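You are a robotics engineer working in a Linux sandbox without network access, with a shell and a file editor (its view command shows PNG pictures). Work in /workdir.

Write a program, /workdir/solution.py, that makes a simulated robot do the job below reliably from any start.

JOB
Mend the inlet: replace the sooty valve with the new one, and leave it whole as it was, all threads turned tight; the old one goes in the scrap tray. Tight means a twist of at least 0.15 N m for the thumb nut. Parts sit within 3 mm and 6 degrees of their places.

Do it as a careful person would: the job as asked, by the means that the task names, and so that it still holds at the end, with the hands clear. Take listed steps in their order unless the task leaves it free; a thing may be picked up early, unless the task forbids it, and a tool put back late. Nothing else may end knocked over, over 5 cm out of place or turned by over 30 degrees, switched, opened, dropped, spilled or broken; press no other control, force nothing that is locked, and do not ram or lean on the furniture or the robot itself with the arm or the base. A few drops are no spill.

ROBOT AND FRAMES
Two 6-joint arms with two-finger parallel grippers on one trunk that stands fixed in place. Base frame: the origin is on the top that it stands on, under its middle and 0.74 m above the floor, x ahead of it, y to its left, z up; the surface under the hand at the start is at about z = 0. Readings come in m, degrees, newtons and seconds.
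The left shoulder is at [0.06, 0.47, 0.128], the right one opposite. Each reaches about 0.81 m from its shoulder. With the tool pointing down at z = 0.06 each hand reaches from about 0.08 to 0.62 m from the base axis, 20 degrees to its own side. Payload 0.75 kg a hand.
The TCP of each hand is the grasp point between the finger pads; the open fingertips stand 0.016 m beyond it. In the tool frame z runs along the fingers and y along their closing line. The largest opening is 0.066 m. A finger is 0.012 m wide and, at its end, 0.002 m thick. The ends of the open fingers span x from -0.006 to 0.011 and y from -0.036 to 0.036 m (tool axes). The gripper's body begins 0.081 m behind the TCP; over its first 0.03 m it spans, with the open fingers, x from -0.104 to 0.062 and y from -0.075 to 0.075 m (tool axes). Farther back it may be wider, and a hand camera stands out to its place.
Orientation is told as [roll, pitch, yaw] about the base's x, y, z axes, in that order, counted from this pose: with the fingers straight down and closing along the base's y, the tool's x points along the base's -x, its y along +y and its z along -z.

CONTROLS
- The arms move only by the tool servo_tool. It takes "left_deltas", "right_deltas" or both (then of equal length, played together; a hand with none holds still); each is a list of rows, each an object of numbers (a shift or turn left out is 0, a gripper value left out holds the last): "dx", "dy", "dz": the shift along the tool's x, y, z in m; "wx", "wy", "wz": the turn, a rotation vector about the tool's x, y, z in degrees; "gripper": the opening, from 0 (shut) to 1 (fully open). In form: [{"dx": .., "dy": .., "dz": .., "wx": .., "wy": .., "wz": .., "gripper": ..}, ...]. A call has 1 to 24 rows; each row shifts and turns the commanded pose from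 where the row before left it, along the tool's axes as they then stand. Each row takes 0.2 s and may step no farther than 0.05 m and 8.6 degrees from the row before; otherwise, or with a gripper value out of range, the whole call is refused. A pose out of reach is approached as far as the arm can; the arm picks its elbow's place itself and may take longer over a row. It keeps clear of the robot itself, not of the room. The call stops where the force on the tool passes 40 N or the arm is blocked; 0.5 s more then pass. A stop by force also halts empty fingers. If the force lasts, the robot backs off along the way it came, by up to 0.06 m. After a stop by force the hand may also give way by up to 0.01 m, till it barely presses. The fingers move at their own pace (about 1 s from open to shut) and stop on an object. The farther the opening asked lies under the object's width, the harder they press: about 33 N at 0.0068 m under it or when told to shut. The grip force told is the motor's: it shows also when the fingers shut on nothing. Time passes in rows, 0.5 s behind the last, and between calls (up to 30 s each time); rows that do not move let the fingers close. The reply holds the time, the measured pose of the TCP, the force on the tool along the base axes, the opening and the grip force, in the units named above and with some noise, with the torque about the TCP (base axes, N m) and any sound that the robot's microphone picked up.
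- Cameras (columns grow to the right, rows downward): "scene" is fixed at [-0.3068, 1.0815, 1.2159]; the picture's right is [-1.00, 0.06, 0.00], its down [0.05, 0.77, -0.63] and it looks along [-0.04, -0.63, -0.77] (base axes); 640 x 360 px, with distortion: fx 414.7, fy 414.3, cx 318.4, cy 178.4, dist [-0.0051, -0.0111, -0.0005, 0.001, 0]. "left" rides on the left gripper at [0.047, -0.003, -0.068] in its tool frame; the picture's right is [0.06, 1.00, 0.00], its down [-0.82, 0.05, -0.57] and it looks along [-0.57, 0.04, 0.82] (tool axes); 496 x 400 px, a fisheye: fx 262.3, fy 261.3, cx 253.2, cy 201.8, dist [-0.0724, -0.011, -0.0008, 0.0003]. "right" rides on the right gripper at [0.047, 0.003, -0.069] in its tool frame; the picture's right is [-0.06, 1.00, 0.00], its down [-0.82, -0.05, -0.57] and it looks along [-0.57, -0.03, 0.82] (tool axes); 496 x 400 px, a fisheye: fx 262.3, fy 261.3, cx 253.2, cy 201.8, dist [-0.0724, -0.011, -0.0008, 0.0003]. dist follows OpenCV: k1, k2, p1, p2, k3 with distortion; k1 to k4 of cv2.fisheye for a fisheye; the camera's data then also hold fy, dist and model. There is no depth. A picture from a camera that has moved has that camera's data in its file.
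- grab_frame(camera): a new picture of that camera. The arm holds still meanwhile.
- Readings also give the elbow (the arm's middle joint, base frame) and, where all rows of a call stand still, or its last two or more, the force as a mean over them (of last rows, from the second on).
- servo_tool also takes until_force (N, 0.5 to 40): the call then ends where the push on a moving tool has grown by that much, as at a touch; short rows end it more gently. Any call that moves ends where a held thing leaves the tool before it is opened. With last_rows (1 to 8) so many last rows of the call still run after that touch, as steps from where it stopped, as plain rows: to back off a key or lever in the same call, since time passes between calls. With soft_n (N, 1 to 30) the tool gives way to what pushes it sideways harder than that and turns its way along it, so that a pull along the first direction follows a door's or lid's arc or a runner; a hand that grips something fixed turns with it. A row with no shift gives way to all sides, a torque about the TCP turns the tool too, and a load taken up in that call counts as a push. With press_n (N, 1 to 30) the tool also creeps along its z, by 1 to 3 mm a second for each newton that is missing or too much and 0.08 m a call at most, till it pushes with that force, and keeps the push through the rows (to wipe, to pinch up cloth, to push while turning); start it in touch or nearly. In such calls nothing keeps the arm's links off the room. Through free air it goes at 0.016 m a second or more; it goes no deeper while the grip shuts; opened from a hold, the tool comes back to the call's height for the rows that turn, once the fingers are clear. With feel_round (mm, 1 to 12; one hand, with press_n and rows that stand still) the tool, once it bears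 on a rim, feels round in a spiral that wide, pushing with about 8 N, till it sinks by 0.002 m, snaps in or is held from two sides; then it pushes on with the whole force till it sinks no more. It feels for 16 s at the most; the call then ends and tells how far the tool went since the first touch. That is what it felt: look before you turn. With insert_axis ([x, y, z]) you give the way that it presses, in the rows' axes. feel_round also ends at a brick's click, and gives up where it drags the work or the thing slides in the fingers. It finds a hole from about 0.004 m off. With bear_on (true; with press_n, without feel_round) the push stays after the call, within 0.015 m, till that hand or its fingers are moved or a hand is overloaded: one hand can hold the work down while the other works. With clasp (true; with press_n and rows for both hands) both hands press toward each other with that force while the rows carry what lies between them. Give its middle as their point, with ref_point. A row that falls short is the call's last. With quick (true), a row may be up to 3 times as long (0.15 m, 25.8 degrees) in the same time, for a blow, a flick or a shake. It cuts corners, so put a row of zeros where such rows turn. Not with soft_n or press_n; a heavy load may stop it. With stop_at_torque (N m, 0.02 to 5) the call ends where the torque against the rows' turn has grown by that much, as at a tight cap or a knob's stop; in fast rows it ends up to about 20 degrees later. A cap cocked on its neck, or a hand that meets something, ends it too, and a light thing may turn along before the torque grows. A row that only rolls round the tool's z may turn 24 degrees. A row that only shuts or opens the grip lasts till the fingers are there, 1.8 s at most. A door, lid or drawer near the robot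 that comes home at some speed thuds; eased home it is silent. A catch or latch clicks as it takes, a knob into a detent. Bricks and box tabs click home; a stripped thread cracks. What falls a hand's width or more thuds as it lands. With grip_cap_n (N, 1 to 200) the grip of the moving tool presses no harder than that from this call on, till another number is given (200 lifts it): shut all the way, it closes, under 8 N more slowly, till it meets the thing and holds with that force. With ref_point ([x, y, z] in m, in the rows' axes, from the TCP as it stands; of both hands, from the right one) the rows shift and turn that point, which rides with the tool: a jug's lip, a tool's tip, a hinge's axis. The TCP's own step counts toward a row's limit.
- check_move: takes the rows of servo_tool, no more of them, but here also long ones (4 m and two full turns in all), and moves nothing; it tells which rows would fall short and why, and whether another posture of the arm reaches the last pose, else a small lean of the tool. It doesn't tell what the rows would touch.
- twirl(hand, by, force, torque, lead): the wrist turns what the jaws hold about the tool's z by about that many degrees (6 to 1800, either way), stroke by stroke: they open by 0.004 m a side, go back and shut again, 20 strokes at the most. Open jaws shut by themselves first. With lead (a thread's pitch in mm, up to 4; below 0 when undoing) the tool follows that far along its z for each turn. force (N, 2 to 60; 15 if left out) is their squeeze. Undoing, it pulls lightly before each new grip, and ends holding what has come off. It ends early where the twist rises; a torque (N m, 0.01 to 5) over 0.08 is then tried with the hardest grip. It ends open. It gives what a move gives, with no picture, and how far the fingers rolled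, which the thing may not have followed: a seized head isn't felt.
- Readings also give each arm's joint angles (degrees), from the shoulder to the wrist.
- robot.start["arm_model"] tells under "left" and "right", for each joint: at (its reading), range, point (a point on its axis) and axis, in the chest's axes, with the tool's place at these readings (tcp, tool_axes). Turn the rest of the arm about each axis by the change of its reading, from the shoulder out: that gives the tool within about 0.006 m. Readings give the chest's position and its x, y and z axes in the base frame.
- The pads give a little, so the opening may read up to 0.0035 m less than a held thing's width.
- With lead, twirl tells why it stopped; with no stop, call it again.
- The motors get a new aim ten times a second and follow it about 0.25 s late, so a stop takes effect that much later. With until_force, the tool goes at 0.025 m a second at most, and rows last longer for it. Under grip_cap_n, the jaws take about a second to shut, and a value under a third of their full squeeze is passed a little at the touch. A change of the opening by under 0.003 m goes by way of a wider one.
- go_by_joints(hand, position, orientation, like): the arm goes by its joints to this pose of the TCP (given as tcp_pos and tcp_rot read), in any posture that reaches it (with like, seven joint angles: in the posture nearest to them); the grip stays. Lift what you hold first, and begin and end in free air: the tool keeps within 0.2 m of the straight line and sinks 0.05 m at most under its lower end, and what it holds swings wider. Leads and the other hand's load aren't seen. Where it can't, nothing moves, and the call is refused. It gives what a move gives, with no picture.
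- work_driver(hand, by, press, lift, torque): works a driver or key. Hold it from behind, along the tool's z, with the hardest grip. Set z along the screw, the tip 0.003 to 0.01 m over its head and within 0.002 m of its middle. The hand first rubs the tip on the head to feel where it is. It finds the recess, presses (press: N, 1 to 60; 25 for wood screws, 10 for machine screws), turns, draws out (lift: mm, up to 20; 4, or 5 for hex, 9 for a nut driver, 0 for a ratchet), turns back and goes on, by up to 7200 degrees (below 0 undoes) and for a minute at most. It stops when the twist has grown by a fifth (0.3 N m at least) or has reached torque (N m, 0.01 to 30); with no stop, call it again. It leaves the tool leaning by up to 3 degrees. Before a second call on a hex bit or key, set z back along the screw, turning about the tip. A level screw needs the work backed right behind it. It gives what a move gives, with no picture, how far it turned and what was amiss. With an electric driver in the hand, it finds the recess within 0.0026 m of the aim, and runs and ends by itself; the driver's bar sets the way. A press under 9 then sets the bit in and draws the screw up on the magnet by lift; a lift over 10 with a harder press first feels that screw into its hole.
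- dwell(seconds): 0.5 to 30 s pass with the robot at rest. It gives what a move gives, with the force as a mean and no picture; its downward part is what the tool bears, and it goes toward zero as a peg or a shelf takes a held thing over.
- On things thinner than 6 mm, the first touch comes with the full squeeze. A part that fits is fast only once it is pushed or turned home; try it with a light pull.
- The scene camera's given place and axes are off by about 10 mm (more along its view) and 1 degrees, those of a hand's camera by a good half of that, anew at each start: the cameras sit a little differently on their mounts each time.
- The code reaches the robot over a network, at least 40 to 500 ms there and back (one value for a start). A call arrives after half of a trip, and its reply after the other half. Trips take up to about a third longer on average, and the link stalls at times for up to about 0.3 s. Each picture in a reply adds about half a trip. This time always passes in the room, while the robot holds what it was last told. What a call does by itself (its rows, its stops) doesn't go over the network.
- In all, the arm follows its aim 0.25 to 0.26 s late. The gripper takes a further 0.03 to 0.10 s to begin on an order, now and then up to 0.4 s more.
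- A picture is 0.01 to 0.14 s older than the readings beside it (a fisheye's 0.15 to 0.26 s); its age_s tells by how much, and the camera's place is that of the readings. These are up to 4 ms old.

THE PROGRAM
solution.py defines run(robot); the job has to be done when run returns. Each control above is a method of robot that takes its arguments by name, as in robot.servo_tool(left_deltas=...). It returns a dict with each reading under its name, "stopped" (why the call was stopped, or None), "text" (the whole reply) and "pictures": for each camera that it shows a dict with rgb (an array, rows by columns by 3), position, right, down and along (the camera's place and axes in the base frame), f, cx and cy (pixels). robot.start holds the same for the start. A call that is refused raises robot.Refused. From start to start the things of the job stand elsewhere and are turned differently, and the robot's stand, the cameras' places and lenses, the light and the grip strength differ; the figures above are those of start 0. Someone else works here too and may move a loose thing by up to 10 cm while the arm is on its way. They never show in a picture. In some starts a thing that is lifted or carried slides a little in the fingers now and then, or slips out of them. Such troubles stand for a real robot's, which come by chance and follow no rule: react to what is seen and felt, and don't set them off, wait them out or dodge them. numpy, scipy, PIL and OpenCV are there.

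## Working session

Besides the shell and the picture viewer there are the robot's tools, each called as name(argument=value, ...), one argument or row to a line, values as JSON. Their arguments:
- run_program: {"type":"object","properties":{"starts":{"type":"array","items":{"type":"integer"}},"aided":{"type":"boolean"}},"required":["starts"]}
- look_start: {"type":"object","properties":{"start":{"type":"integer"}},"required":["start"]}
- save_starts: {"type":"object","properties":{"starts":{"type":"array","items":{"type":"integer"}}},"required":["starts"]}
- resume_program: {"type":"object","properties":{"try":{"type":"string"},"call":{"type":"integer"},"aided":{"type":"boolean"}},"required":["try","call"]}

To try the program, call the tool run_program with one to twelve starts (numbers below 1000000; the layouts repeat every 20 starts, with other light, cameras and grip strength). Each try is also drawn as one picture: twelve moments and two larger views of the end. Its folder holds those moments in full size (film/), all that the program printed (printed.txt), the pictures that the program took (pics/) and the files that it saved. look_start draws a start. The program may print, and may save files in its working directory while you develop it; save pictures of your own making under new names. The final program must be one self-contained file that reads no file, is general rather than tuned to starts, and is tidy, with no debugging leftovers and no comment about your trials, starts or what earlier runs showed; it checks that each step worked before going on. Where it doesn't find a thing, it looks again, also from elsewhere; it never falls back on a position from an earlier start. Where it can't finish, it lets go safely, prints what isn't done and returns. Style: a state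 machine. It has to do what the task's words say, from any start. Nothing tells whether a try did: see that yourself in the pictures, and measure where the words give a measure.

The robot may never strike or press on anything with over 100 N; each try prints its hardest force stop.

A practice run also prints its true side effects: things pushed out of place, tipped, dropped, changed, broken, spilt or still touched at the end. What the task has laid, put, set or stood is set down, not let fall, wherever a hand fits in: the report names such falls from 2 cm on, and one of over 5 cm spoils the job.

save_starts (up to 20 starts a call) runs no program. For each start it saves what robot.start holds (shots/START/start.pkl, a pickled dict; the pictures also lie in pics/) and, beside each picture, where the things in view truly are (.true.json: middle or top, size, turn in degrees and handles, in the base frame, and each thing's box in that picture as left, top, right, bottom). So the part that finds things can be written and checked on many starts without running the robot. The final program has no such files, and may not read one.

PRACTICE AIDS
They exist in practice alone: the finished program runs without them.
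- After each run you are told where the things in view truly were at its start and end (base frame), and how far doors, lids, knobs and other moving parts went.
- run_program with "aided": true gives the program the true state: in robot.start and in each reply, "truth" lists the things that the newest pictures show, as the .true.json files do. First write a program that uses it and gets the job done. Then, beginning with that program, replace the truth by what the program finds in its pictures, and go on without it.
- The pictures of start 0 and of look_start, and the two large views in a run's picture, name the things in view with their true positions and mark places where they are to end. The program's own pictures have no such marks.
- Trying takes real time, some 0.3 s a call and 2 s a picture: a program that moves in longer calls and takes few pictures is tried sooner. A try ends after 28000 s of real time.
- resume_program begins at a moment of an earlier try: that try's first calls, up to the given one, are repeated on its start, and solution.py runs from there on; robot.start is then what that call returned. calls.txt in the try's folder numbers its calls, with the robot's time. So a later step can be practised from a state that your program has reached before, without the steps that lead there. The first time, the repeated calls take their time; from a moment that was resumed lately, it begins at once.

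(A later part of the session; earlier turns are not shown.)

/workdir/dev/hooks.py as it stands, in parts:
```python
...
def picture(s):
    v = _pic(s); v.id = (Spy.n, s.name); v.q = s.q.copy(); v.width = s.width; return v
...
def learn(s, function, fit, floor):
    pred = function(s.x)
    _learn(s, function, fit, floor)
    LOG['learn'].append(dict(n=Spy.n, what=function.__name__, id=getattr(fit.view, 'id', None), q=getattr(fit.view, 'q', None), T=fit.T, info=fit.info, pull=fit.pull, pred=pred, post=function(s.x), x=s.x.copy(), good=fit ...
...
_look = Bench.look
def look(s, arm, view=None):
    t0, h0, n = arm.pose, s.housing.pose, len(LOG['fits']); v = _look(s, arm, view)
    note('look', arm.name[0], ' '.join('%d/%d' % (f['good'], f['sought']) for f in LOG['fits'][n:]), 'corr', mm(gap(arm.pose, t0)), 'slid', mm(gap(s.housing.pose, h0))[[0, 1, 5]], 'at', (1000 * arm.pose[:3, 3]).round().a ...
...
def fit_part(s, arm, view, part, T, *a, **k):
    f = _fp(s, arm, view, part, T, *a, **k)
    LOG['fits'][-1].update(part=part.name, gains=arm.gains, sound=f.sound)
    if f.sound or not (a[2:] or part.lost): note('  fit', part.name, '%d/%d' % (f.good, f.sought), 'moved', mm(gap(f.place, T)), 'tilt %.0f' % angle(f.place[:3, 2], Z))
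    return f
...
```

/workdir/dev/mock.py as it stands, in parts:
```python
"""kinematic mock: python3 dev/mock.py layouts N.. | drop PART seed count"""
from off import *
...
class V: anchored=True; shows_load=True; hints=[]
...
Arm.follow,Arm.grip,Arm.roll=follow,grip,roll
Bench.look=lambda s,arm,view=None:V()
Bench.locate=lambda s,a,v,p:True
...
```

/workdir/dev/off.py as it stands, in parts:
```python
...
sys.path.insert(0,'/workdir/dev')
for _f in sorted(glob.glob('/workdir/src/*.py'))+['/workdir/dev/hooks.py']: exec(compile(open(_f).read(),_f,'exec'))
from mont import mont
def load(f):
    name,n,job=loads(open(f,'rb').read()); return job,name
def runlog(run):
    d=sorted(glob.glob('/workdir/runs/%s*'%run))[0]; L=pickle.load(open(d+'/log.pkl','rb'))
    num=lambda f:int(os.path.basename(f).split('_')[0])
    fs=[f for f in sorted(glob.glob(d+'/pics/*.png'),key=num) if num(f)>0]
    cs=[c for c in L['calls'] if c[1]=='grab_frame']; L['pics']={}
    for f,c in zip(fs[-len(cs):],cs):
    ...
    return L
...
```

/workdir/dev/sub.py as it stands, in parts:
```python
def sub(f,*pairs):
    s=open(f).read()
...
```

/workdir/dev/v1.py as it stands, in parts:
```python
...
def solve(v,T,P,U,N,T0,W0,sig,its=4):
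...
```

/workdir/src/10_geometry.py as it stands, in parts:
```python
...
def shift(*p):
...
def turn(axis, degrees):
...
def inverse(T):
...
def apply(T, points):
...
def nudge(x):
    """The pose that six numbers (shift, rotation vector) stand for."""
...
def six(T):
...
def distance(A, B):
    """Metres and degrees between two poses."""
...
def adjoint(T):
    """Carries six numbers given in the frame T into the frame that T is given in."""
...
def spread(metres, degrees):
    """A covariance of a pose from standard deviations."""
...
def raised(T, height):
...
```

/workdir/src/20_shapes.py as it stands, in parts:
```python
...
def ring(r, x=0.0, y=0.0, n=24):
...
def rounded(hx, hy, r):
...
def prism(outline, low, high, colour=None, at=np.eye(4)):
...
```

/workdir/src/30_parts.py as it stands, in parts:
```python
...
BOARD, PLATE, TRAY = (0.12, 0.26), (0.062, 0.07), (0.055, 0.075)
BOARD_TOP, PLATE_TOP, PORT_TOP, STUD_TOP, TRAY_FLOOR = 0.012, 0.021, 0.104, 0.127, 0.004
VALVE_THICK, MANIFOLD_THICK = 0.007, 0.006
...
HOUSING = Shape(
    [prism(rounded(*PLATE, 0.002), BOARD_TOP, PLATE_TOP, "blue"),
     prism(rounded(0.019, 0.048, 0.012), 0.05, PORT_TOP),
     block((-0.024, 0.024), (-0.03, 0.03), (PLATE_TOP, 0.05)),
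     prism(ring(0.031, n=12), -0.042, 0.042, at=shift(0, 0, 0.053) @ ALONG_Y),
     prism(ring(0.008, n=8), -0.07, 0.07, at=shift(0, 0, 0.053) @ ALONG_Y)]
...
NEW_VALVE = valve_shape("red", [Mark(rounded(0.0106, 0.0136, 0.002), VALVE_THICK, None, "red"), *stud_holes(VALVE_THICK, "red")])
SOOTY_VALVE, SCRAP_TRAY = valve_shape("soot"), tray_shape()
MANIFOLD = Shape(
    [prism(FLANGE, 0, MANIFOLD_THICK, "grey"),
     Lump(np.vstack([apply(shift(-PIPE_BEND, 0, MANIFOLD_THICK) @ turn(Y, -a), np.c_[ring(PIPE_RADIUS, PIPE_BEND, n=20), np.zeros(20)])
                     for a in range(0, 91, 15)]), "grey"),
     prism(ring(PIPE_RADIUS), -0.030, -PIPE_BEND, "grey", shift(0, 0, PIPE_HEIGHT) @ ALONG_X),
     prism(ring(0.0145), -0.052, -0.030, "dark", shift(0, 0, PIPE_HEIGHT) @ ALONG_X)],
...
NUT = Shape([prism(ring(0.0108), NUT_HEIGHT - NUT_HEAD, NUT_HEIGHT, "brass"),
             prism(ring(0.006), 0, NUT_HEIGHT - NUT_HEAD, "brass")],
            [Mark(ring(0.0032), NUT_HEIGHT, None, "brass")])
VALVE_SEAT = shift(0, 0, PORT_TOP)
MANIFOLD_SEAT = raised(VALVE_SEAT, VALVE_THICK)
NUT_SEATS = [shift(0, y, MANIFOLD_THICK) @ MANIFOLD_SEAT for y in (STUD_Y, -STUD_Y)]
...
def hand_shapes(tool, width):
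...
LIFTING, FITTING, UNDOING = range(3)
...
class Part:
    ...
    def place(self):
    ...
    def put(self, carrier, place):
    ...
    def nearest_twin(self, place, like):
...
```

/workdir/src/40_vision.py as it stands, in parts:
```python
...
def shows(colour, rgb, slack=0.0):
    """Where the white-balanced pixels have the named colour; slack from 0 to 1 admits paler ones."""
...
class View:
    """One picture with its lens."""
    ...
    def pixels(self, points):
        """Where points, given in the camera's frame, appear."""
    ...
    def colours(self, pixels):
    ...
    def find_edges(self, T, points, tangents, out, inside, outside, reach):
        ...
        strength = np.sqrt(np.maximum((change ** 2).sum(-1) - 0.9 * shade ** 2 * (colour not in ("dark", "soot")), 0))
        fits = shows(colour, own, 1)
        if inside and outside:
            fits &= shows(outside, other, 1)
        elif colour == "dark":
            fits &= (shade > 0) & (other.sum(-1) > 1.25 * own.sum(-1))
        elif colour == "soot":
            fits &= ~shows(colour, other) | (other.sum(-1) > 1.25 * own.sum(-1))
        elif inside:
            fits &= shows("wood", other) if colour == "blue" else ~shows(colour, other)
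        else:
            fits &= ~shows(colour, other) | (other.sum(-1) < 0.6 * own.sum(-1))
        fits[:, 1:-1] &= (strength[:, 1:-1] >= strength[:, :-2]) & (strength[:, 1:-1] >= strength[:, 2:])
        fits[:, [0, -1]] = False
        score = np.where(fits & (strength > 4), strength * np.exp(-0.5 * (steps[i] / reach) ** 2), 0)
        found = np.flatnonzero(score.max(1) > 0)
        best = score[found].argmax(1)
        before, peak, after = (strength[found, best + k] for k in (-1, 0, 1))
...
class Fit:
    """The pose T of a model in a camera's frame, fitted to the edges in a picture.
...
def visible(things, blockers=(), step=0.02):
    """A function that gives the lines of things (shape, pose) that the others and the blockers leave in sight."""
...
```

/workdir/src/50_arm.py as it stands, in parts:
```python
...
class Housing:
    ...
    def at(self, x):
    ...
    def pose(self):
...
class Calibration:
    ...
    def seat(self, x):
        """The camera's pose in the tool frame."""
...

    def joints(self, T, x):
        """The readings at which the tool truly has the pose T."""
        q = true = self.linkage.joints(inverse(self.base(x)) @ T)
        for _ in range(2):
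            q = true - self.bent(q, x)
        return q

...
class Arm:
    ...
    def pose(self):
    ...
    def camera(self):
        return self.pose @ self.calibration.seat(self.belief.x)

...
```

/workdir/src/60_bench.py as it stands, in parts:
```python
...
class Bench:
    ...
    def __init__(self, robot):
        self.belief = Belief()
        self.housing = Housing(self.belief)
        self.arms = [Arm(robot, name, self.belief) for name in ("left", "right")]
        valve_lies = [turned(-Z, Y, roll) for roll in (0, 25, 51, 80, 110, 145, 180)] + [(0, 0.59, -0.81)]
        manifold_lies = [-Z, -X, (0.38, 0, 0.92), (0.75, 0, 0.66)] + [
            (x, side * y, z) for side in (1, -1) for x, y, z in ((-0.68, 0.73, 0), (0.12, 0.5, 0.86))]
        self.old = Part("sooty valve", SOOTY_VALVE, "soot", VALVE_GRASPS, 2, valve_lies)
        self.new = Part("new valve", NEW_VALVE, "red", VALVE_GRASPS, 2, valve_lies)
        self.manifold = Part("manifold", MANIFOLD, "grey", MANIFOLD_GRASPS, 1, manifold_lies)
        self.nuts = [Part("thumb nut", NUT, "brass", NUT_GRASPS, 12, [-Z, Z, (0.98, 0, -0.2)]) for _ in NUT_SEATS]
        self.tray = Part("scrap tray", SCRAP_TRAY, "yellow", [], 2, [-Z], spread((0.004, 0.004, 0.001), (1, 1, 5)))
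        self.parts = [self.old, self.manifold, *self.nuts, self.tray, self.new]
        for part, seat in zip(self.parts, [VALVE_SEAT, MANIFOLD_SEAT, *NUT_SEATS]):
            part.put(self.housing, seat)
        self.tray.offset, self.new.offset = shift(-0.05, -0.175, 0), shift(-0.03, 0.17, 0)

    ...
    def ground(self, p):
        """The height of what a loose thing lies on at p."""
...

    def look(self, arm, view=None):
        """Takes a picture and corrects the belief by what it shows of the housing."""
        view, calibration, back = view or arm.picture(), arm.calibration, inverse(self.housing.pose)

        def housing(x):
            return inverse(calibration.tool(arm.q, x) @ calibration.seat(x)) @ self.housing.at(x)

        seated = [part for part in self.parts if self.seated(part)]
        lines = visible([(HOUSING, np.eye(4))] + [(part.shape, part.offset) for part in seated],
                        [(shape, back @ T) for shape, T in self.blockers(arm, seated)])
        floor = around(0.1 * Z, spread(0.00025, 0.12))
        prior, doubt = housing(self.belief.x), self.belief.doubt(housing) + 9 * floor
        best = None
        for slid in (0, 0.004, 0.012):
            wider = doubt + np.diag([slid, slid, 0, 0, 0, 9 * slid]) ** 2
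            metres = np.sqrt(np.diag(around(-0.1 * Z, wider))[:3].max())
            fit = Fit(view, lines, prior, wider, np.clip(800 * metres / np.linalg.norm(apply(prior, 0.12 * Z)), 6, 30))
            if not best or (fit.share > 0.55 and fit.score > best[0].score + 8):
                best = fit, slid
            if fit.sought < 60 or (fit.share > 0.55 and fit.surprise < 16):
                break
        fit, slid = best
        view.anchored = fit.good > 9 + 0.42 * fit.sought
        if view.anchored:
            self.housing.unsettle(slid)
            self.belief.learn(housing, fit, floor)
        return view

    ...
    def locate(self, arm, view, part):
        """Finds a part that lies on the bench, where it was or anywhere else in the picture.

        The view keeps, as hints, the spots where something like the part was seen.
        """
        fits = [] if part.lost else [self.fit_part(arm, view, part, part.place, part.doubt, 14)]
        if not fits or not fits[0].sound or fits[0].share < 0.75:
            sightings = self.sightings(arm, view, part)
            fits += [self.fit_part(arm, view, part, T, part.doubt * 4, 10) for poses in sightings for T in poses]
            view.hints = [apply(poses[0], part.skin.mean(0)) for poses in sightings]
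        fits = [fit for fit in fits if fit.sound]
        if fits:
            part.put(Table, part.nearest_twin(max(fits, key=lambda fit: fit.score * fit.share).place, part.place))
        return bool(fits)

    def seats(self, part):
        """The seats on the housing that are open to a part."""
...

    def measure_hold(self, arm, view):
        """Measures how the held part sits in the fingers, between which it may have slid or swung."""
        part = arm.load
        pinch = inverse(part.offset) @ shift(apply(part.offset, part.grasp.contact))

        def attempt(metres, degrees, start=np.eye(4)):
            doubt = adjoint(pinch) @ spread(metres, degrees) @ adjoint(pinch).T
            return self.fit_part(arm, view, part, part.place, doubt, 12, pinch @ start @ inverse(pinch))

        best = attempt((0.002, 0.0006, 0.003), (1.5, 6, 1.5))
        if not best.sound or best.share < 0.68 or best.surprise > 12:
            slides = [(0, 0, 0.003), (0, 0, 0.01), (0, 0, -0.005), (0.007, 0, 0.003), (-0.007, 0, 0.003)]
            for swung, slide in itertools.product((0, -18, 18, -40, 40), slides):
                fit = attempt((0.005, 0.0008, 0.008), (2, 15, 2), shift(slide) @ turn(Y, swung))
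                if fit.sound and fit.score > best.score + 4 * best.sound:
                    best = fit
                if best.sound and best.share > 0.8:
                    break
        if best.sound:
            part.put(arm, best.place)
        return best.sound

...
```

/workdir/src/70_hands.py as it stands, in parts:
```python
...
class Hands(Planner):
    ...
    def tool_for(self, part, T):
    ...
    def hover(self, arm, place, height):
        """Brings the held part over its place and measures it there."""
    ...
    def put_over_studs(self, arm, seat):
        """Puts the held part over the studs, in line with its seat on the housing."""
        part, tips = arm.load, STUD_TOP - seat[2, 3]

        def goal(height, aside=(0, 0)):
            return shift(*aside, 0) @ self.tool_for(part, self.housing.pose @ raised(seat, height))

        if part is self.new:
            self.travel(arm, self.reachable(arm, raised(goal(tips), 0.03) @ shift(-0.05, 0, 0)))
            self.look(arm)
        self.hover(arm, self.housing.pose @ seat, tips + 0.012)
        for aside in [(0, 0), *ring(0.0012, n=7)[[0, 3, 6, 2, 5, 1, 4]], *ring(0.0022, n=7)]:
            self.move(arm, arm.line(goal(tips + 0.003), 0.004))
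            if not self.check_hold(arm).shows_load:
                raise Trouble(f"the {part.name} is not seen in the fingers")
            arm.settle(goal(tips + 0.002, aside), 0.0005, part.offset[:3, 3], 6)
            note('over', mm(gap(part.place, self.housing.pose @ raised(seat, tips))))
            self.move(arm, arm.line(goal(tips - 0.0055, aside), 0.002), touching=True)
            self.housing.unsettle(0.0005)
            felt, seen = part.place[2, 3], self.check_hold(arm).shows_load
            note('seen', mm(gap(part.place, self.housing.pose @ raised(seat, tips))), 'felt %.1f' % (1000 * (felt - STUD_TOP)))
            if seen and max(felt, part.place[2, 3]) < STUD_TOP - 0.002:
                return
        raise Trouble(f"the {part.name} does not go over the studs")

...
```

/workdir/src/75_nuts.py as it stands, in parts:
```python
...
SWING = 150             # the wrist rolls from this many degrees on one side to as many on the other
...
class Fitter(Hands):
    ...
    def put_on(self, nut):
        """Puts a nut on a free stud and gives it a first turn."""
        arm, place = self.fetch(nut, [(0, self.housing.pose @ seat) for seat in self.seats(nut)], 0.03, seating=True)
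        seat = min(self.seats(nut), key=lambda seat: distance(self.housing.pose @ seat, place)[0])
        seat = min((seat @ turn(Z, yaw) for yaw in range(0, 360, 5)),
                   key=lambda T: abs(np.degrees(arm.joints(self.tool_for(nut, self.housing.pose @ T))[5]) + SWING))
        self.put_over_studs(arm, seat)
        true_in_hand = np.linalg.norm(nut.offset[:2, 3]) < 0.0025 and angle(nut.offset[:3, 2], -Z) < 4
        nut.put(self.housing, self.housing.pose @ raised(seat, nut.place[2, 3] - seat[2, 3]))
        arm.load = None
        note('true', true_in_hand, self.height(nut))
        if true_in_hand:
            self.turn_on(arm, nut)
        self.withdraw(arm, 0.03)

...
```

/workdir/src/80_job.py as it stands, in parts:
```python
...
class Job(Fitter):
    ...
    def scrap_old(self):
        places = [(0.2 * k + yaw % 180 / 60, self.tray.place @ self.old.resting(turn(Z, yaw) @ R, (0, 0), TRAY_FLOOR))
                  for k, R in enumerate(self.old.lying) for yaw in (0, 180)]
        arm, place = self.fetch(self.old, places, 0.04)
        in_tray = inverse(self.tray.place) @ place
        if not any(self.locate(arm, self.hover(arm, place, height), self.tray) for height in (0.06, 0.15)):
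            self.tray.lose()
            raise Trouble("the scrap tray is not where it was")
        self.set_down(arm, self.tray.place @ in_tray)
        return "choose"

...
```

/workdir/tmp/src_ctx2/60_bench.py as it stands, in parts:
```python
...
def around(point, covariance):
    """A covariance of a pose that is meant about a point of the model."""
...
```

View /workdir/tmp/m.png

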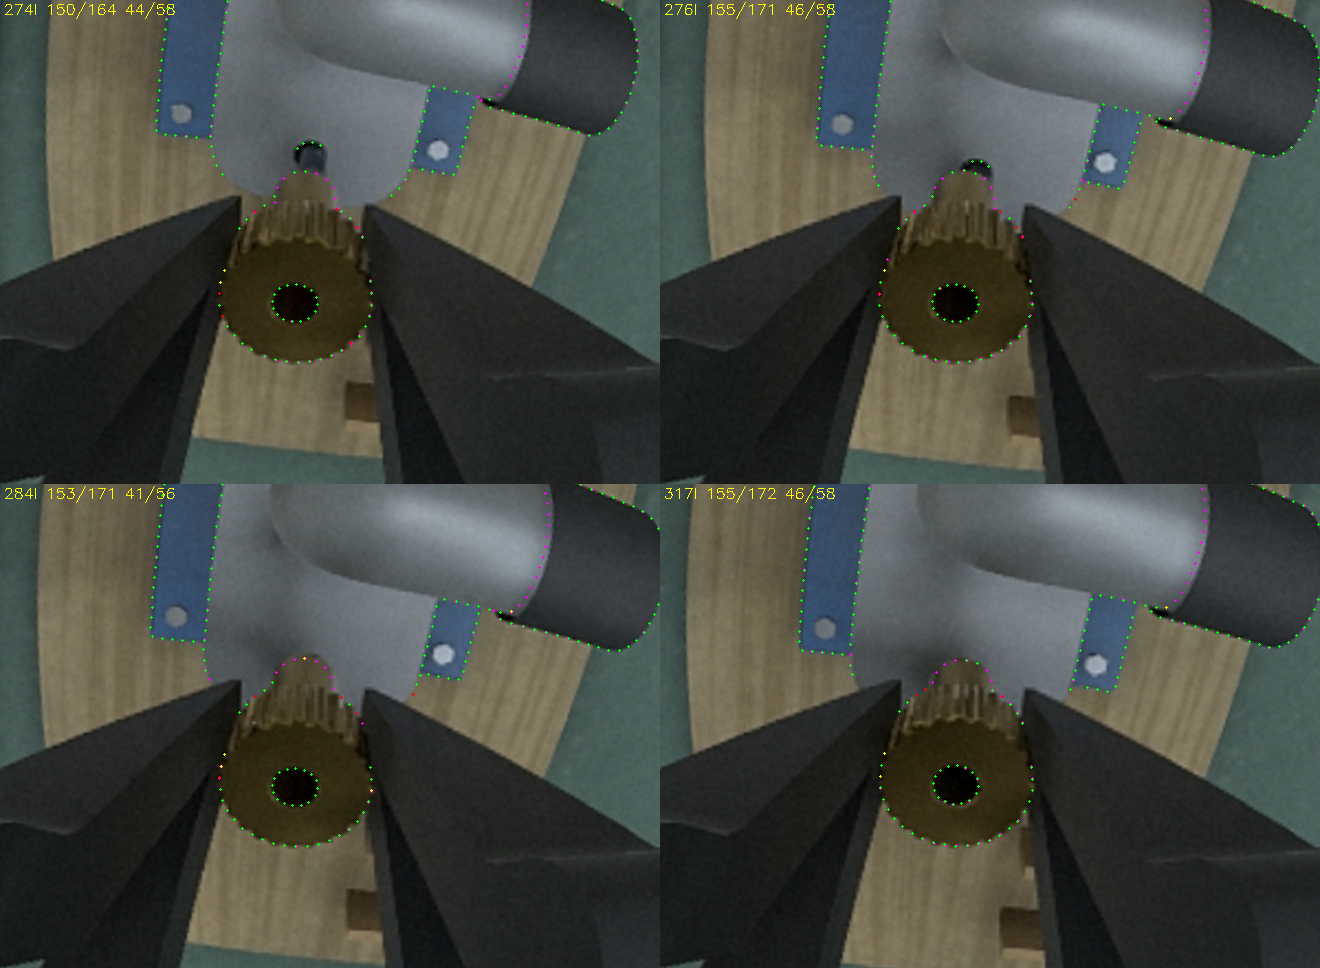

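```bash
cd /workdir && python3 dev/show.py 015 13 186 188 194 -s 1.3 -c 2 -m 1 && cut -c1-170 runs/015_start6/notes.txt | awk '$1>=10 && $1<=16'
```

```text
10 look l 208/247 corr [-0.5 0. -0.5 0.3 -0.1 -0.1] slid [0. 0. 0.] at [0 60 193]
10 == search
13 look r 105/120 corr [-1.6 -1.1 3.8 -0.1 0.1 -0.2] slid [0. 0. 0.] at [-110 -276 232]
13 fit scrap tray 86/110 moved [-2.5 2.3 -3.8 -4.3 0. -0.2] tilt 4
13 fit scrap tray 73/88 moved [-5.8 4.3 -1.1 -1.9 -0.2 -14.8] tilt 2
13 fit scrap tray 43/60 moved [-8.1 2.2 -1.6 1. -0.3 15.] tilt 1
13 found scrap tray True [-44.4 -175. 8.2 -4.3 0. -0.2]
13 == search
16 look l 104/125 corr [-5.9 -0.3 2.1 0.1 0. 0.] slid [0. 0. 0.] at [-94 270 230]
16 fit new valve 39/41 moved [-3.3 -3.4 0.2 0.8 -0.7 -1.5] tilt 1
16 fit new valve 40/49 moved [-5. -3.5 0.6 6.7 20.5 -1.3] tilt 4
16 found new valve True [-114.7 59.2 38.2 0.9 -0.6 -16.5]
16 == unscrew
16 plan thumb nut left g10 [-0. 38. 117.] to [-210. 240. 0.] cpu 0.4
```

View /workdir/tmp/m.png

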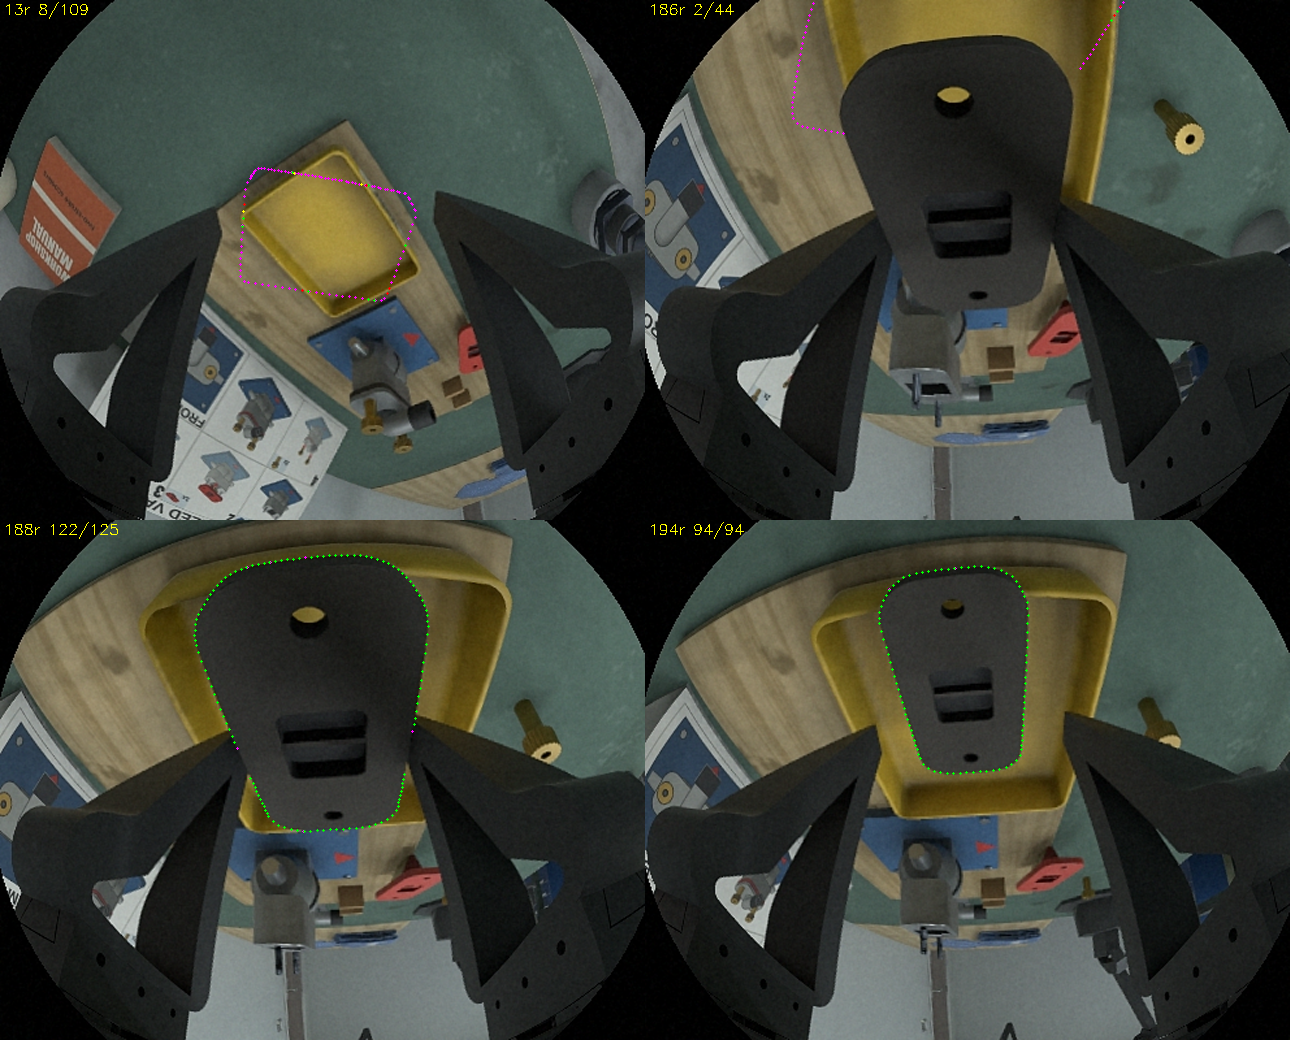

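```bash
cd /workdir && for r in 013_start0 013_start2; do echo $r; awk '/== fit_valve/{f=1} /== fit_manifold/{f=0} f' runs/$r/notes.txt | grep -E "over|seen|look" | cut -c1-120 | sed -n 3,40p; done; python3 - <<'E'
import sys; sys.path.insert(0,'dev')
from off import *
for run,ids in (('015',(274,276,284)),):
    L=runlog(run)
    for n in ids:
        F=[f for f in L['fits'] if f['id'] and f['id'][0]==n and f.get('part')][-1]
        v=View(L['pics'][n],F['gains'])
        for z in (0.001,0.004,0.008):
            pts=np.c_[ring(.0045,n=8),np.full(8,z)]
            print(n,z,[c.round().astype(int).tolist() for c in v.colours(v.pixels(apply(F['T'],pts))[None])[0][:8:2]])
E
```

```text
013_start0
192 look l 20/22 corr [-1.6 -0.8 2.1 -0.3 0.1 -0.1] slid [0. 0. 0.] at [-7 -36 193]
194 look l 31/34 corr [0.5 -0.8 -0.9 -0.1 0. 0.] slid [0. 0. 0.] at [1 -1 144]
196 look l 33/37 corr [0. 0.1 -0.2 0. 0. 0.] slid [0. 0. 0.] at [-2 -1 137]
202 over [0.1 -0.4 1.8 -0.2 0. -0.1]
204 look l 34/39 corr [0. 0. 0. 0. 0. 0.] slid [0. 0. 0.] at [0 -2 139]
204 seen [1.2 -1.8 1.1 -0.8 -0.4 0.]
206 look l 27/30 corr [0. 0. 0.1 0. 0. 0.] slid [0. 0. 0.] at [-1 1 140]
212 over [-0.8 0. 3.7 -0.1 0.1 -0.1]
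214 look l 37/41 corr [0. 0. 0.1 0. 0. 0.] slid [0. -0.1 0.] at [0 -4 139]
214 seen [0.5 -3.1 0.9 -1. -0.3 0.]
216 look l 31/35 corr [0. 0. -0.1 0. 0. 0.] slid [0. 0. 0.] at [-2 -1 141]
217 over [1. -0.3 1.8 0.2 0. 0.]
219 look l 36/40 corr [0. 0.1 -0.1 0. 0. 0.] slid [0. -0.2 0.] at [0 -2 139]
219 seen [0.8 -2. 1. -1. -0.2 0.2]
221 look l 24/26 corr [0. 0. -0.1 0. 0. 0.] slid [0. 0. 0.] at [-2 1 141]
223 over [0.1 0.9 2.3 -0.3 0.4 0.1]
225 look l 34/39 corr [0.1 -0.1 0.3 0. 0. 0.] slid [0. 0. 0.] at [1 -2 136]
225 seen [2.1 -1.1 -1.8 0.2 -0.5 -0.1]
227 look l 28/30 corr [0. 0. 0. 0. 0. 0.] slid [0. 0. 0.] at [-2 0 136]
233 over [-1.7 0.7 1.9 0.1 0.2 -0.2]
235 look l 34/39 corr [0. 0. -0.1 0. 0. 0.] slid [-0.1 0.1 0.] at [-1 0 135]
235 seen [0.2 0.5 -2.7 -0.2 -0.6 -0.1]
240 look l 72/82 corr [0.1 0. 0.1 -0.1 0. 0.] slid [0.1 -0.5 0.] at [-3 14 156]
013_start2
198 == recover
202 look l 28/28 corr [-4.6 0.2 0.9 -0.1 0.3 -0.2] slid [-0.3 0.1 0.2] at [-88 -118 194]
205 look l 16/27 corr [0. 0. 0. 0. 0. 0.] slid [0. 0. 0.] at [-42 334 53]
212 look l 22/31 corr [0. 0. 0. 0. 0. 0.] slid [0. 0. 0.] at [-27 361 65]
215 look r 91/97 corr [-0.4 -0.3 0.6 0. 0. 0.] slid [0. 0. 0.] at [10 -59 238]
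217 look r 86/91 corr [0.1 0.1 0.3 0.1 0. 0.] slid [0. 0. 0.] at [-1 -58 200]
220 look l 91/97 corr [0.6 -0.9 -0.7 -0.1 -0.2 -0.2] slid [0. 0. 0.] at [13 60 234]
222 look l 89/94 corr [0.3 0.4 0.1 -0.1 0.1 0.1] slid [0. 0. 0.] at [0 60 195]
224 look l 18/26 corr [0. 0. 0. 0. 0. 0.] slid [0. 0. 0.] at [-25 356 66]
230 look l 25/35 corr [1.1 0.9 -0.6 0.2 -0.4 0.3] slid [0. 0. 0.] at [-42 339 59]
235 look r 12/25 corr [0. 0. 0. 0. 0. 0.] slid [0. 0. 0.] at [-136 -150 127]
237 look r 11/14 corr [0. 0. 0. 0. 0. 0.] slid [0. 0. 0.] at [-128 -140 122]
245 look r 1/3 corr [0. 0. 0. 0. 0. 0.] slid [0. 0. 0.] at [-110 -125 113]
248 look r 33/34 corr [0.1 0.6 1.3 0.2 -0.1 0.1] slid [0. 0. 0.] at [-1 58 163]
250 look r 42/46 corr [0. -0.5 -0.3 -0.1 0.1 -0.1] slid [0. 0. 0.] at [0 5 150]
252 look r 50/52 corr [-0.1 0.3 0.1 0. 0. 0.] slid [0. 0. 0.] at [-1 6 140]
254 over [-0.1 -0.2 2.7 0.1 0.1 0.1]
256 look r 69/71 corr [0.1 -0.1 0.1 0. 0. 0.] slid [-0.1 0. 0.1] at [0 7 140]
256 seen [0.5 1.7 1.7 0.8 0.2 0.]
258 look r 47/49 corr [0. 0. 0. 0. 0. 0.] slid [0.1 0. 0.] at [-1 4 141]
264 over [0.1 0.5 2. 0.1 -0.2 -0.3]
266 look r 70/71 corr [0. -0.1 -0.1 0. 0. 0.] slid [0. 0.2 0.] at [0 7 140]
266 seen [0.5 1.3 1.9 0.7 -0.2 -0.1]
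268 look r 46/47 corr [-0.1 0.1 0. 0. 0. 0.] slid [0. 0. 0.] at [-1 5 140]
274 over [1.4 -0.6 2.2 -0.2 0.1 0.]
276 look r 71/72 corr [0. 0.1 0.1 0. 0. 0.] slid [0. -0.2 0.] at [2 7 140]
276 seen [2.2 1.7 1.6 0.9 -0.6 0.]
278 look r 48/49 corr [0. 0. -0.1 0. 0. 0.] slid [0. 0. 0.] at [-1 5 142]
281 over [0. 1.1 1.8 0.2 0.1 -0.1]
283 look r 60/61 corr [0. 0. 0.1 0. 0. 0.] slid [0. 0.1 0.] at [0 10 140]
283 seen [1. 3.8 1.6 0.9 -0.3 0.1]
285 look r 50/51 corr [0. 0.1 0. 0. 0. 0.] slid [0. -0.1 0.] at [-1 6 140]
287 over [-0.9 0.6 2.8 -0.1 0. -0.1]
289 look r 69/70 corr [0. -0.1 0. 0. 0. 0.] slid [-0.1 0.2 0.] at [-1 8 140]
289 seen [-0.5 2. 1.7 0.9 0. 0.4]
291 look r 48/49 corr [0. 0. 0. 0. 0. 0.] slid [0. 0. 0.] at [-1 5 141]
294 over [-0.6 -1. 2.3 -0.1 0.1 -0.2]
296 look r 57/59 corr [0. 0. 0. 0. 0. 0.] slid [-0.1 0. 0.] at [-1 6 132]
274 0.001 [[76, 62, 43], [93, 76, 54], [79, 66, 49], [80, 65, 42]]
274 0.004 [[70, 56, 36], [93, 77, 56], [77, 63, 46], [82, 65, 44]]
274 0.008 [[71, 56, 34], [89, 73, 53], [85, 68, 47], [79, 63, 36]]
276 0.001 [[70, 58, 39], [95, 79, 58], [81, 67, 52], [80, 64, 41]]
276 0.004 [[72, 58, 39], [94, 78, 58], [76, 62, 48], [80, 63, 41]]
276 0.008 [[73, 59, 37], [96, 78, 57], [86, 70, 50], [85, 69, 42]]
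284 0.001 [[56, 45, 26], [86, 70, 51], [74, 61, 46], [80, 63, 41]]
284 0.004 [[58, 47, 25], [90, 75, 54], [70, 57, 40], [77, 61, 39]]
284 0.008 [[58, 46, 27], [94, 77, 58], [85, 69, 49], [85, 69, 41]]
```

```bash
cd /workdir && for r in runs/013_start* runs/015*; do echo $r; grep -B2 -E "== (fit_manifold|start_nut|inspect)" $r/notes.txt | grep -E "fit (new valve|manifold|thumb)" | cut -c1-90 | head -4; grep -m1 gauge $r/notes.txt; done; python3 - <<'E'
import json,glob
for n in range(3):
    for c in ('left','right'):
        j=json.load(open(f'/workdir/shots/{n}/pics/000_{c}.json')); print(n,c,{k:j[k] for k in ('f','fy','cx','cy','dist')})
E
```

```text
runs/013_start0
240 fit new valve 142/156 moved [0.1 -0.2 -1.5 0.2 0.2 0.] tilt 0
268 fit manifold 105/111 moved [1.2 0.5 -2. 0.1 0.1 -0.2] tilt 0
352 fit thumb nut 38/44 moved [-0.3 -0.3 -0.1 0.2 -0.2 0.] tilt 0
24 gauge 0.0
runs/013_start1
228 fit new valve 148/159 moved [-0.5 0.4 -1.4 -0.2 -0.1 0.2] tilt 0
255 fit manifold 103/111 moved [0.3 -0.5 -2. 0.1 0.3 -0.3] tilt 0
357 fit thumb nut 43/50 moved [0.2 0. -0.3 0. 0.3 0.] tilt 0
444 fit thumb nut 41/46 moved [0. 0.1 -0.4 -0.1 -0.1 0.] tilt 0
23 gauge 0.1
runs/013_start2
303 fit new valve 159/169 moved [0.3 0.4 -1.6 -0.3 -0.2 0.] tilt 0
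331 fit manifold 106/114 moved [0.7 -0.7 -1.6 0.1 -0.1 0.1] tilt 0
420 fit thumb nut 34/46 moved [0. 0. 0.2 0.1 0. 0.] tilt 0
506 fit thumb nut 41/46 moved [-0.1 0. -0.8 -0.1 -0.2 0.] tilt 0
32 gauge 0.2
runs/013_start3
222 fit new valve 138/148 moved [-0.1 0.4 -1.9 -0.2 -0.3 -0.3] tilt 0
250 fit manifold 115/121 moved [0.8 -0.4 -1.7 0.1 0. 0.] tilt 0
333 fit thumb nut 37/49 moved [-0.2 0. -0.8 -0.2 -0.1 0.] tilt 0
426 fit thumb nut 45/46 moved [0. 0. 0. -0.1 -0.1 0.] tilt 0
24 gauge 0.5
runs/013_start4
212 fit new valve 137/151 moved [0.2 -0.4 -1.5 0.7 -0.2 0.6] tilt 1
240 fit manifold 102/111 moved [0.9 -0.5 -1.6 -0.1 -0.3 0.1] tilt 0
328 fit thumb nut 35/44 moved [0.1 0.1 -0.9 -0.2 0.2 0.] tilt 0
427 fit thumb nut 39/47 moved [-0.1 -0.2 0.8 0.1 -0.1 0.] tilt 0
23 gauge 0.6
runs/013_start5
203 fit new valve 141/154 moved [-0.7 -0.5 -1.6 0.3 0. 0.1] tilt 0
229 fit manifold 97/106 moved [0.2 -0.3 -1.9 0.1 0.3 0.1] tilt 0
321 fit thumb nut 32/43 moved [0.1 0.1 -0.5 -0.2 0.1 0.] tilt 0
424 fit thumb nut 43/46 moved [0. -0.1 -0.2 -0.1 0.1 0.] tilt 0
24 gauge 0.1
runs/015_start6
234 fit new valve 138/159 moved [0. -0.6 -1.7 0.2 0.1 -0.1] tilt 0
262 fit manifold 103/111 moved [0.9 -0.8 -1.6 0. -0.1 -0.1] tilt 0
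383 fit thumb nut 34/44 moved [0. 0.3 -1.8 -0.2 -0.1 0.] tilt 0
25 gauge -0.1
0 left {'f': 262.3, 'fy': 261.3, 'cx': 253.2, 'cy': 201.8, 'dist': [-0.0724, -0.011, -0.0008, 0.0003]}
0 right {'f': 262.3, 'fy': 261.3, 'cx': 253.2, 'cy': 201.8, 'dist': [-0.0724, -0.011, -0.0008, 0.0003]}
1 left {'f': 262.3, 'fy': 261.3, 'cx': 253.2, 'cy': 201.8, 'dist': [-0.0724, -0.011, -0.0008, 0.0003]}
1 right {'f': 262.3, 'fy': 261.3, 'cx': 253.2, 'cy': 201.8, 'dist': [-0.0724, -0.011, -0.0008, 0.0003]}
2 left {'f': 262.3, 'fy': 261.3, 'cx': 253.2, 'cy': 201.8, 'dist': [-0.0724, -0.011, -0.0008, 0.0003]}
2 right {'f': 262.3, 'fy': 261.3, 'cx': 253.2, 'cy': 201.8, 'dist': [-0.0724, -0.011, -0.0008, 0.0003]}
```

```bash
cd /workdir && cat > dev/t16.py <<'E'
"""edge offsets of the model's pieces, from joint fits with seated parts"""
from off import *
names=['plate x','plate y','arrow','flange x','flange y','holes','pipe','hose','nut head','nut bore','shank','valve x','valve y','valve in','plate z','arrow x']
def cls(p,o,valve):
    x,y,z=p
    if z<.03: return 2 if abs(y)<.02 and -.0605<x<-.041 and abs(z-.021)<1e-4 and max(abs(x)/PLATE[0],abs(y)/PLATE[1])<.985 else (0 if abs(x)/PLATE[0]>abs(y)/PLATE[1] else 1)
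    r=np.hypot(x,abs(y)-.038)
    if z<.1111 and valve: return 13 if abs(x)<.015 and abs(y)<.044 else 11 if abs(y)<.038 else 12
    if z<.1171 and r>.008 and not(abs(y)<.014 and abs(x)<.014): return 3 if abs(y)<.038 else 4
    if abs(y)<.02: return 7 if x<-.0299 else 6
    if r<.004: return 5 if z<.12 else 9
    return 8 if r>.008 else 10
A=np.zeros((16,16));b=np.zeros(16);N=np.zeros(16)
for run in sorted(os.path.basename(d) for d in glob.glob('runs/013_*')+glob.glob('runs/015*')):
    L=runlog(run); notes=[l.split() for l in L['notes']]; st=[(int(l[0]),l[2]) for l in notes if l[1]=='==']
    gains={}
    for f in L['fits']:
        if 'gains' in f and f['id']: gains[f['id'][1]]=f['gains']
    first=[n for n,s in st if s=='unscrew'][0]; fm=[n for n,s in st if s=='fit_manifold'][0]; sc=[n for n,s in st if s=='scrap_old'][0]
    job,_=load('runs/%s/state_%03d.pkl'%(run,first))
    for e in L['learn']:
        if e['what']!='housing' or not e['id']: continue
        n=e['id'][0]
        if n<first+6: things=[(HOUSING,np.eye(4)),(SOOTY_VALVE,VALVE_SEAT),(MANIFOLD,MANIFOLD_SEAT)]+[(NUT,s) for s in NUT_SEATS]; valve=False
        elif n==fm: things=[(HOUSING,np.eye(4)),(NEW_VALVE,VALVE_SEAT)]; valve=True
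        else: continue
        arm=job.arms[e['id'][1]=='right']; v=View(L['pics'][n],arm.gains)
        w=[c for c in L['calls'] if c[0]==n][0][3][arm.name+'_grip_width']
        tool=inverse(e['T'])@inverse(arm.calibration.seat(job.belief.x))
        f=Fit(v,visible(things,hand_shapes(tool,w)[1:]),e['T'],spread(.01,5),5)
        seen=apply(f.T,f.points); px=v.pixels(seen)
        slope=np.stack([((v.pixels(seen+1e-5*a)-px)*f.normals).sum(1)/1e-5 for a in f.T[:3,:3].T],1)
        J=np.c_[slope,np.cross(f.points,slope)]; K=np.zeros((len(J),16)); c=np.array([cls(p,0,valve) for p in f.points])
        if not valve: 
            keep=~((f.points[:,2]<.1109)&(f.points[:,2]>.1))
        else: keep=np.ones(len(c),bool)
        K[np.arange(len(c)),c]=np.linalg.norm(slope,axis=1)*1e-3
        K[:,14]=(c<=2)*slope[:,2]*1e-3; K[:,15]=(c==2)*slope[:,0]*1e-3
        W=keep/(1+(f.misses/.9)**2)**2
        P=np.linalg.solve(J.T@(W[:,None]*J)+1e-3*np.eye(6),J.T*W); Kr=K-J@(P@K); r=f.misses-J@(P@f.misses)
        A+=Kr.T@(W[:,None]*Kr); b+=Kr.T@(W*r); N+=np.bincount(c[keep],minlength=16)
for prior in (np.r_[np.ones(14)*.5,.5,.5],np.r_[np.ones(14)*.5,.01,.5]):
    C=np.linalg.inv(A+np.diag(1/prior**2)); x=C@b
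    print('; '.join('%s %.2f(%.2f,%d)'%(n,a,s,k) for n,a,s,k in zip(names,x,np.sqrt(np.diag(C)),N)))
E
python3 dev/t16.py
```

```text
Traceback (most recent call last):
  File "/workdir/dev/t16.py", line 28, in <module>
    w=[c for c in L['calls'] if c[0]==n][0][3][arm.name+'_grip_width']
      ~~~~~~~~~~~~~~~~~~~~~~~~~~~~~~~~~~~~~~~~^^^^^^^^^^^^^^^^^^^^^^^^
KeyError: 'right_grip_width'
```

```bash
cd /workdir && sed -i "s/\[c for c in L\['calls'\] if c\[0\]==n\]\[0\]/[c for c in L['calls'] if c[0]<n and c[1]=='servo_tool'][-1]/" dev/t16.py && python3 dev/t16.py
```

```text
plate x -0.12(0.08,2096); plate y -0.14(0.08,1303); arrow 0.04(0.05,750); flange x -0.04(0.03,921); flange y -0.07(0.04,723); holes 0.00(0.50,0); pipe 0.05(0.06,181); hose -0.09(0.03,740); nut head -0.06(0.02,1474); nut bore 0.01(0.03,518); shank 0.08(0.05,424); valve x -0.02(0.04,380); valve y -0.04(0.07,300); valve in -0.05(0.04,391); plate z 1.64(0.25,0); arrow x -0.05(0.08,0)
plate x 0.33(0.04,2096); plate y 0.20(0.06,1303); arrow 0.04(0.05,750); flange x -0.02(0.03,921); flange y -0.02(0.04,723); holes 0.00(0.50,0); pipe 0.07(0.06,181); hose -0.06(0.03,740); nut head -0.03(0.02,1474); nut bore 0.01(0.03,518); shank 0.13(0.05,424); valve x -0.04(0.04,380); valve y -0.10(0.07,300); valve in -0.07(0.04,391); plate z 0.00(0.01,0); arrow x -0.32(0.07,0)
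```

```bash
cd /workdir && python3 - <<'E'
s=open('dev/t16.py').read()
s=s.replace("K[:,14]=(c<=2)*slope[:,2]*1e-3;","K[:,14]=(c<=2)*(f.points[:,2]>.017)*slope[:,2]*1e-3; K[:,5]=(c<=2)*(f.points[:,2]<=.017)*slope[:,2]*1e-3;").replace("'holes'","'plate foot z'")
s=s.replace("(np.r_[np.ones(14)*.5,.5,.5],np.r_[np.ones(14)*.5,.01,.5])","(np.r_[np.ones(5)*.5,2,np.ones(8)*.5,2,.5],np.r_[.001,.001,np.ones(3)*.5,2,np.ones(8)*.5,2,.5])")
open('dev/t16.py','w').write(s)
E
python3 dev/t16.py
```

```text
plate x -0.20(0.09,2096); plate y -0.18(0.10,1303); arrow 0.04(0.05,750); flange x -0.05(0.03,921); flange y -0.09(0.04,723); plate foot z 2.47(0.40,0); pipe 0.04(0.06,181); hose -0.09(0.03,740); nut head -0.07(0.02,1474); nut bore 0.01(0.03,518); shank 0.07(0.05,424); valve x -0.02(0.04,380); valve y -0.03(0.07,300); valve in -0.05(0.04,391); plate z 1.94(0.30,0); arrow x 0.00(0.08,0)
plate x -0.00(0.00,2096); plate y -0.00(0.00,1303); arrow 0.05(0.05,750); flange x -0.03(0.03,921); flange y -0.06(0.04,723); plate foot z 2.19(0.35,0); pipe 0.05(0.06,181); hose -0.08(0.03,740); nut head -0.05(0.02,1474); nut bore 0.01(0.03,518); shank 0.09(0.05,424); valve x -0.01(0.04,380); valve y -0.02(0.07,300); valve in -0.04(0.04,391); plate z 1.33(0.12,0); arrow x -0.10(0.07,0)
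```

```bash
cd /workdir
python3 - <<'E'
import sys; sys.path.insert(0,'dev')
from sub import *
sub('src/30_parts.py','0.012, 0.021, 0.104','0.012, 0.0225, 0.104','prism(rounded(*PLATE, 0.002), BOARD_TOP, PLATE_TOP, "blue")','prism(rounded(*PLATE, 0.002), BOARD_TOP + 0.002, PLATE_TOP, "blue")')
sub('src/40_vision.py','''        elif inside:
            fits &= shows("wood", other)''','''        elif inside == "brass":
            fits = fits & ~shows(colour, other) | shows(colour, own, 2) & ~shows(colour, other, 3.5)
        elif inside:
            fits &= shows("wood", other)''')
sub('src/60_bench.py','spread((0.004, 0.004, 0.001), (1, 1, 5))','spread((0.004, 0.004, 0.0007), (0.3, 0.3, 5))',
'''    def look(self, arm, view=None):
        """Takes a picture and corrects the belief by what it shows of the housing."""
        view, calibration, back = view or arm.picture(), arm.calibration, inverse(self.housing.pose)

        def housing(x):
            return inverse(calibration.tool(arm.q, x) @ calibration.seat(x)) @ self.housing.at(x)

        seated = [part for part in self.parts if self.seated(part)]
''','''    def look(self, arm, view=None, but=None):
        """Takes a picture and corrects the belief by what it shows of the housing and the parts seated on it."""
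        view, back = view or arm.picture(), inverse(self.housing.pose)

        def housing(x):
            return inverse(arm.calibration.camera(arm.q, x)) @ self.housing.at(x)

        seated = [part for part in self.parts if self.seated(part) and part is not but]
''','''        fits = [fit for fit in fits if fit.sound]
        if fits:
            part.put(Table, part.nearest_twin(max(fits, key=lambda fit: fit.score * fit.share).place, part.place))
        return bool(fits)
''','''        merits = [fit.sound * fit.score * fit.share * (1 if k or part.lost else 1.3) for k, fit in enumerate(fits)]
        if max(merits, default=0) <= 0:
            return False
        fit = fits[np.argmax(merits)]
        self.learn_height(arm, part, fit)
        part.put(Table, part.nearest_twin(arm.camera @ fit.T, part.place))
        return True

    def learn_height(self, arm, part, fit):
        """Corrects the belief of the hand's height by a part that rests on the ground."""
        afloat = min(p[2] - self.ground(p) for p in apply(fit.place, part.shape.corners))
        if abs(afloat) < 0.006 and part is not self.tray:
            rested, level = raised(fit.place, -afloat), adjoint(pose(fit.place[:3, :3].T))
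            self.belief.learn(lambda x: inverse(arm.calibration.camera(arm.q, x)) @ rested, fit,
                              level @ spread((0.05, 0.05, 0.0008), 30) @ level.T)
''','''    def measure_hold(self''','''    def measure_play(self, arm, part):
        """Measures where a seated flange lies within the play that the studs leave it."""
        fit = self.fit_part(arm, self.look(arm, but=part), part, part.place, spread((0.0012, 0.0012, 0.0005), (0.2, 0.2, 1)), 8)
        if fit.sound:
            part.offset = part.offset @ nudge(six(inverse(part.place) @ fit.place) * (1, 1, 0, 0, 0, 1))

    def measure_hold(self''')
sub('src/50_arm.py','''    def joints(self, T, x):''','''    def camera(self, q, x):
        return self.tool(q, x) @ self.seat(x)

    def joints(self, T, x):''','return self.pose @ self.calibration.seat(self.belief.x)','return self.calibration.camera(self.q, self.belief.x)')
sub('src/70_hands.py','''        part, tips = arm.load, STUD_TOP - seat[2, 3]
''','''        part, tips = arm.load, STUD_TOP - seat[2, 3]
        entry = max(tips, -part.shape.corners[:, 2].min())
''','''        self.hover(arm, self.housing.pose @ seat, tips + 0.012)
''','''        self.hover(arm, self.housing.pose @ seat, tips + 0.012)
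        if part is not self.new:
            self.measure_play(arm, self.new if part is self.manifold else self.manifold)
''','goal(tips + 0.003), 0.004','goal(entry + 0.004), 0.004','goal(tips + 0.002, aside)','goal(entry + 0.0025, aside)')
sub('src/75_nuts.py','''self.seats(nut)], 0.03, seating=True)''','''self.seats(nut)], 0.018, seating=True)''',
'''        seat = min((seat @ turn(Z, yaw) for yaw in range(0, 360, 5)),
                   key=lambda T: abs(np.degrees(arm.joints(self.tool_for(nut, self.housing.pose @ T))[5]) + SWING))
''','''        seat = nut.nearest_twin(seat, inverse(self.housing.pose) @ place)
        if nut.grasp.use == UNDOING:
            seat = min((seat @ turn(Z, yaw) for yaw in range(0, 360, 5)),
                       key=lambda T: abs(np.degrees(arm.joints(self.tool_for(nut, self.housing.pose @ T))[5]) + SWING))
''')
sub('src/80_job.py','''        in_tray = inverse(self.tray.place) @ place
        if not any(self.locate(arm, self.hover(arm, place, height), self.tray) for height in (0.06, 0.15)):
''','''        in_tray, aside = inverse(self.tray.place) @ place, 0.03 * self.tool_for(self.old, place)[:3, 0] * (1, 1, 0)
        if not any(self.locate(arm, self.hover(arm, shift(aside) @ place, height), self.tray) for height in (0.045, 0.1)):
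''')
sub('dev/hooks.py','''def look(s, arm, view=None):''','''def look(s, arm, view=None, but=None):''','v = _look(s, arm, view)','v = _look(s, arm, view, but)')
sub('dev/mock.py','lambda s,arm,view=None:V()','lambda s,arm,view=None,but=None:V()')
E
cat > dev/t17.py <<'E'
"""refit logged part fits with the present code: python3 dev/t17.py PARTNAME RUNS"""
from off import *
name=sys.argv[1]; shape={'nut':NUT}[name]
for run in sys.argv[2:]:
    L=runlog(run); job,_=load(sorted(glob.glob('runs/%s*/state_*.pkl'%run))[3]); out=[]
    holds={int(l.split()[0]) for l in L['notes'] if ' hold ' in l}
    for f in L['fits']:
        if f['id'] and f['id'][0] in holds and f['sought']>30 and .06<np.linalg.norm(f['T'][:3,3])<.125 and f['sought']<70 and f['good']>25:
            arm=job.arms[f['id'][1]=='right']; v=View(L['pics'][f['id'][0]],arm.gains)
            tool=inverse(f['T'])@inverse(arm.calibration.seat(job.belief.x))
            g=Fit(v,visible([(shape,np.eye(4))],hand_shapes(tool,.0204)[1:]),f['T'],around(.03*Z,spread(.002,4)),8)
            out.append('%d>%d/%d(%.1f)'%(f['good'],g.good,g.sought,1000*distance(g.T,f['T'])[0]))
    print(run,' '.join(out[:16]))
E
python3 dev/t17.py nut 015 013_start0 013_start3 013_start5
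```

```text
015 44>58/64(0.2) 46>54/64(0.3) 41>42/52(0.2) 39>47/52(0.2) 45>49/59(0.1) 44>51/59(0.3) 46>51/59(0.2) 41>50/59(1.0) 47>52/59(0.1) 46>51/59(0.2) 48>51/60(0.2) 42>49/58(0.8) 44>48/58(0.6) 46>49/57(0.5) 44>49/57(1.4) 46>50/58(0.3)
013_start0 43>48/59(0.1) 42>52/58(0.6) 42>49/59(0.4) 43>47/57(0.1) 37>46/57(0.4) 46>53/55(0.2) 46>56/58(0.2) 47>52/60(0.0) 50>51/55(0.3) 48>45/53(0.2) 45>42/53(0.2) 43>45/53(0.1) 41>45/53(0.2) 41>43/52(0.3) 39>40/54(0.7) 37>38/50(0.5)
013_start3 51>58/71(0.1) 49>54/68(0.0) 33>43/62(0.6) 32>41/61(0.6) 38>44/62(0.4) 37>41/61(0.1) 30>39/63(4.9) 34>43/62(0.6) 31>41/60(0.6) 39>47/62(0.2) 32>0/49(0.0) 26>0/47(0.0) 58>61/67(0.1) 54>53/67(0.1) 56>58/67(0.6) 49>54/68(0.3)
013_start5 39>44/60(0.4) 40>51/59(0.1) 47>47/61(0.5) 43>53/59(0.4) 45>53/60(0.1) 40>53/60(1.6) 37>50/61(0.2) 39>50/60(1.0) 37>52/67(1.6) 34>54/67(2.1) 44>55/68(0.9) 35>52/65(2.9) 41>55/66(3.0) 41>54/67(1.2) 32>52/67(2.3) 47>54/67(0.6)
```

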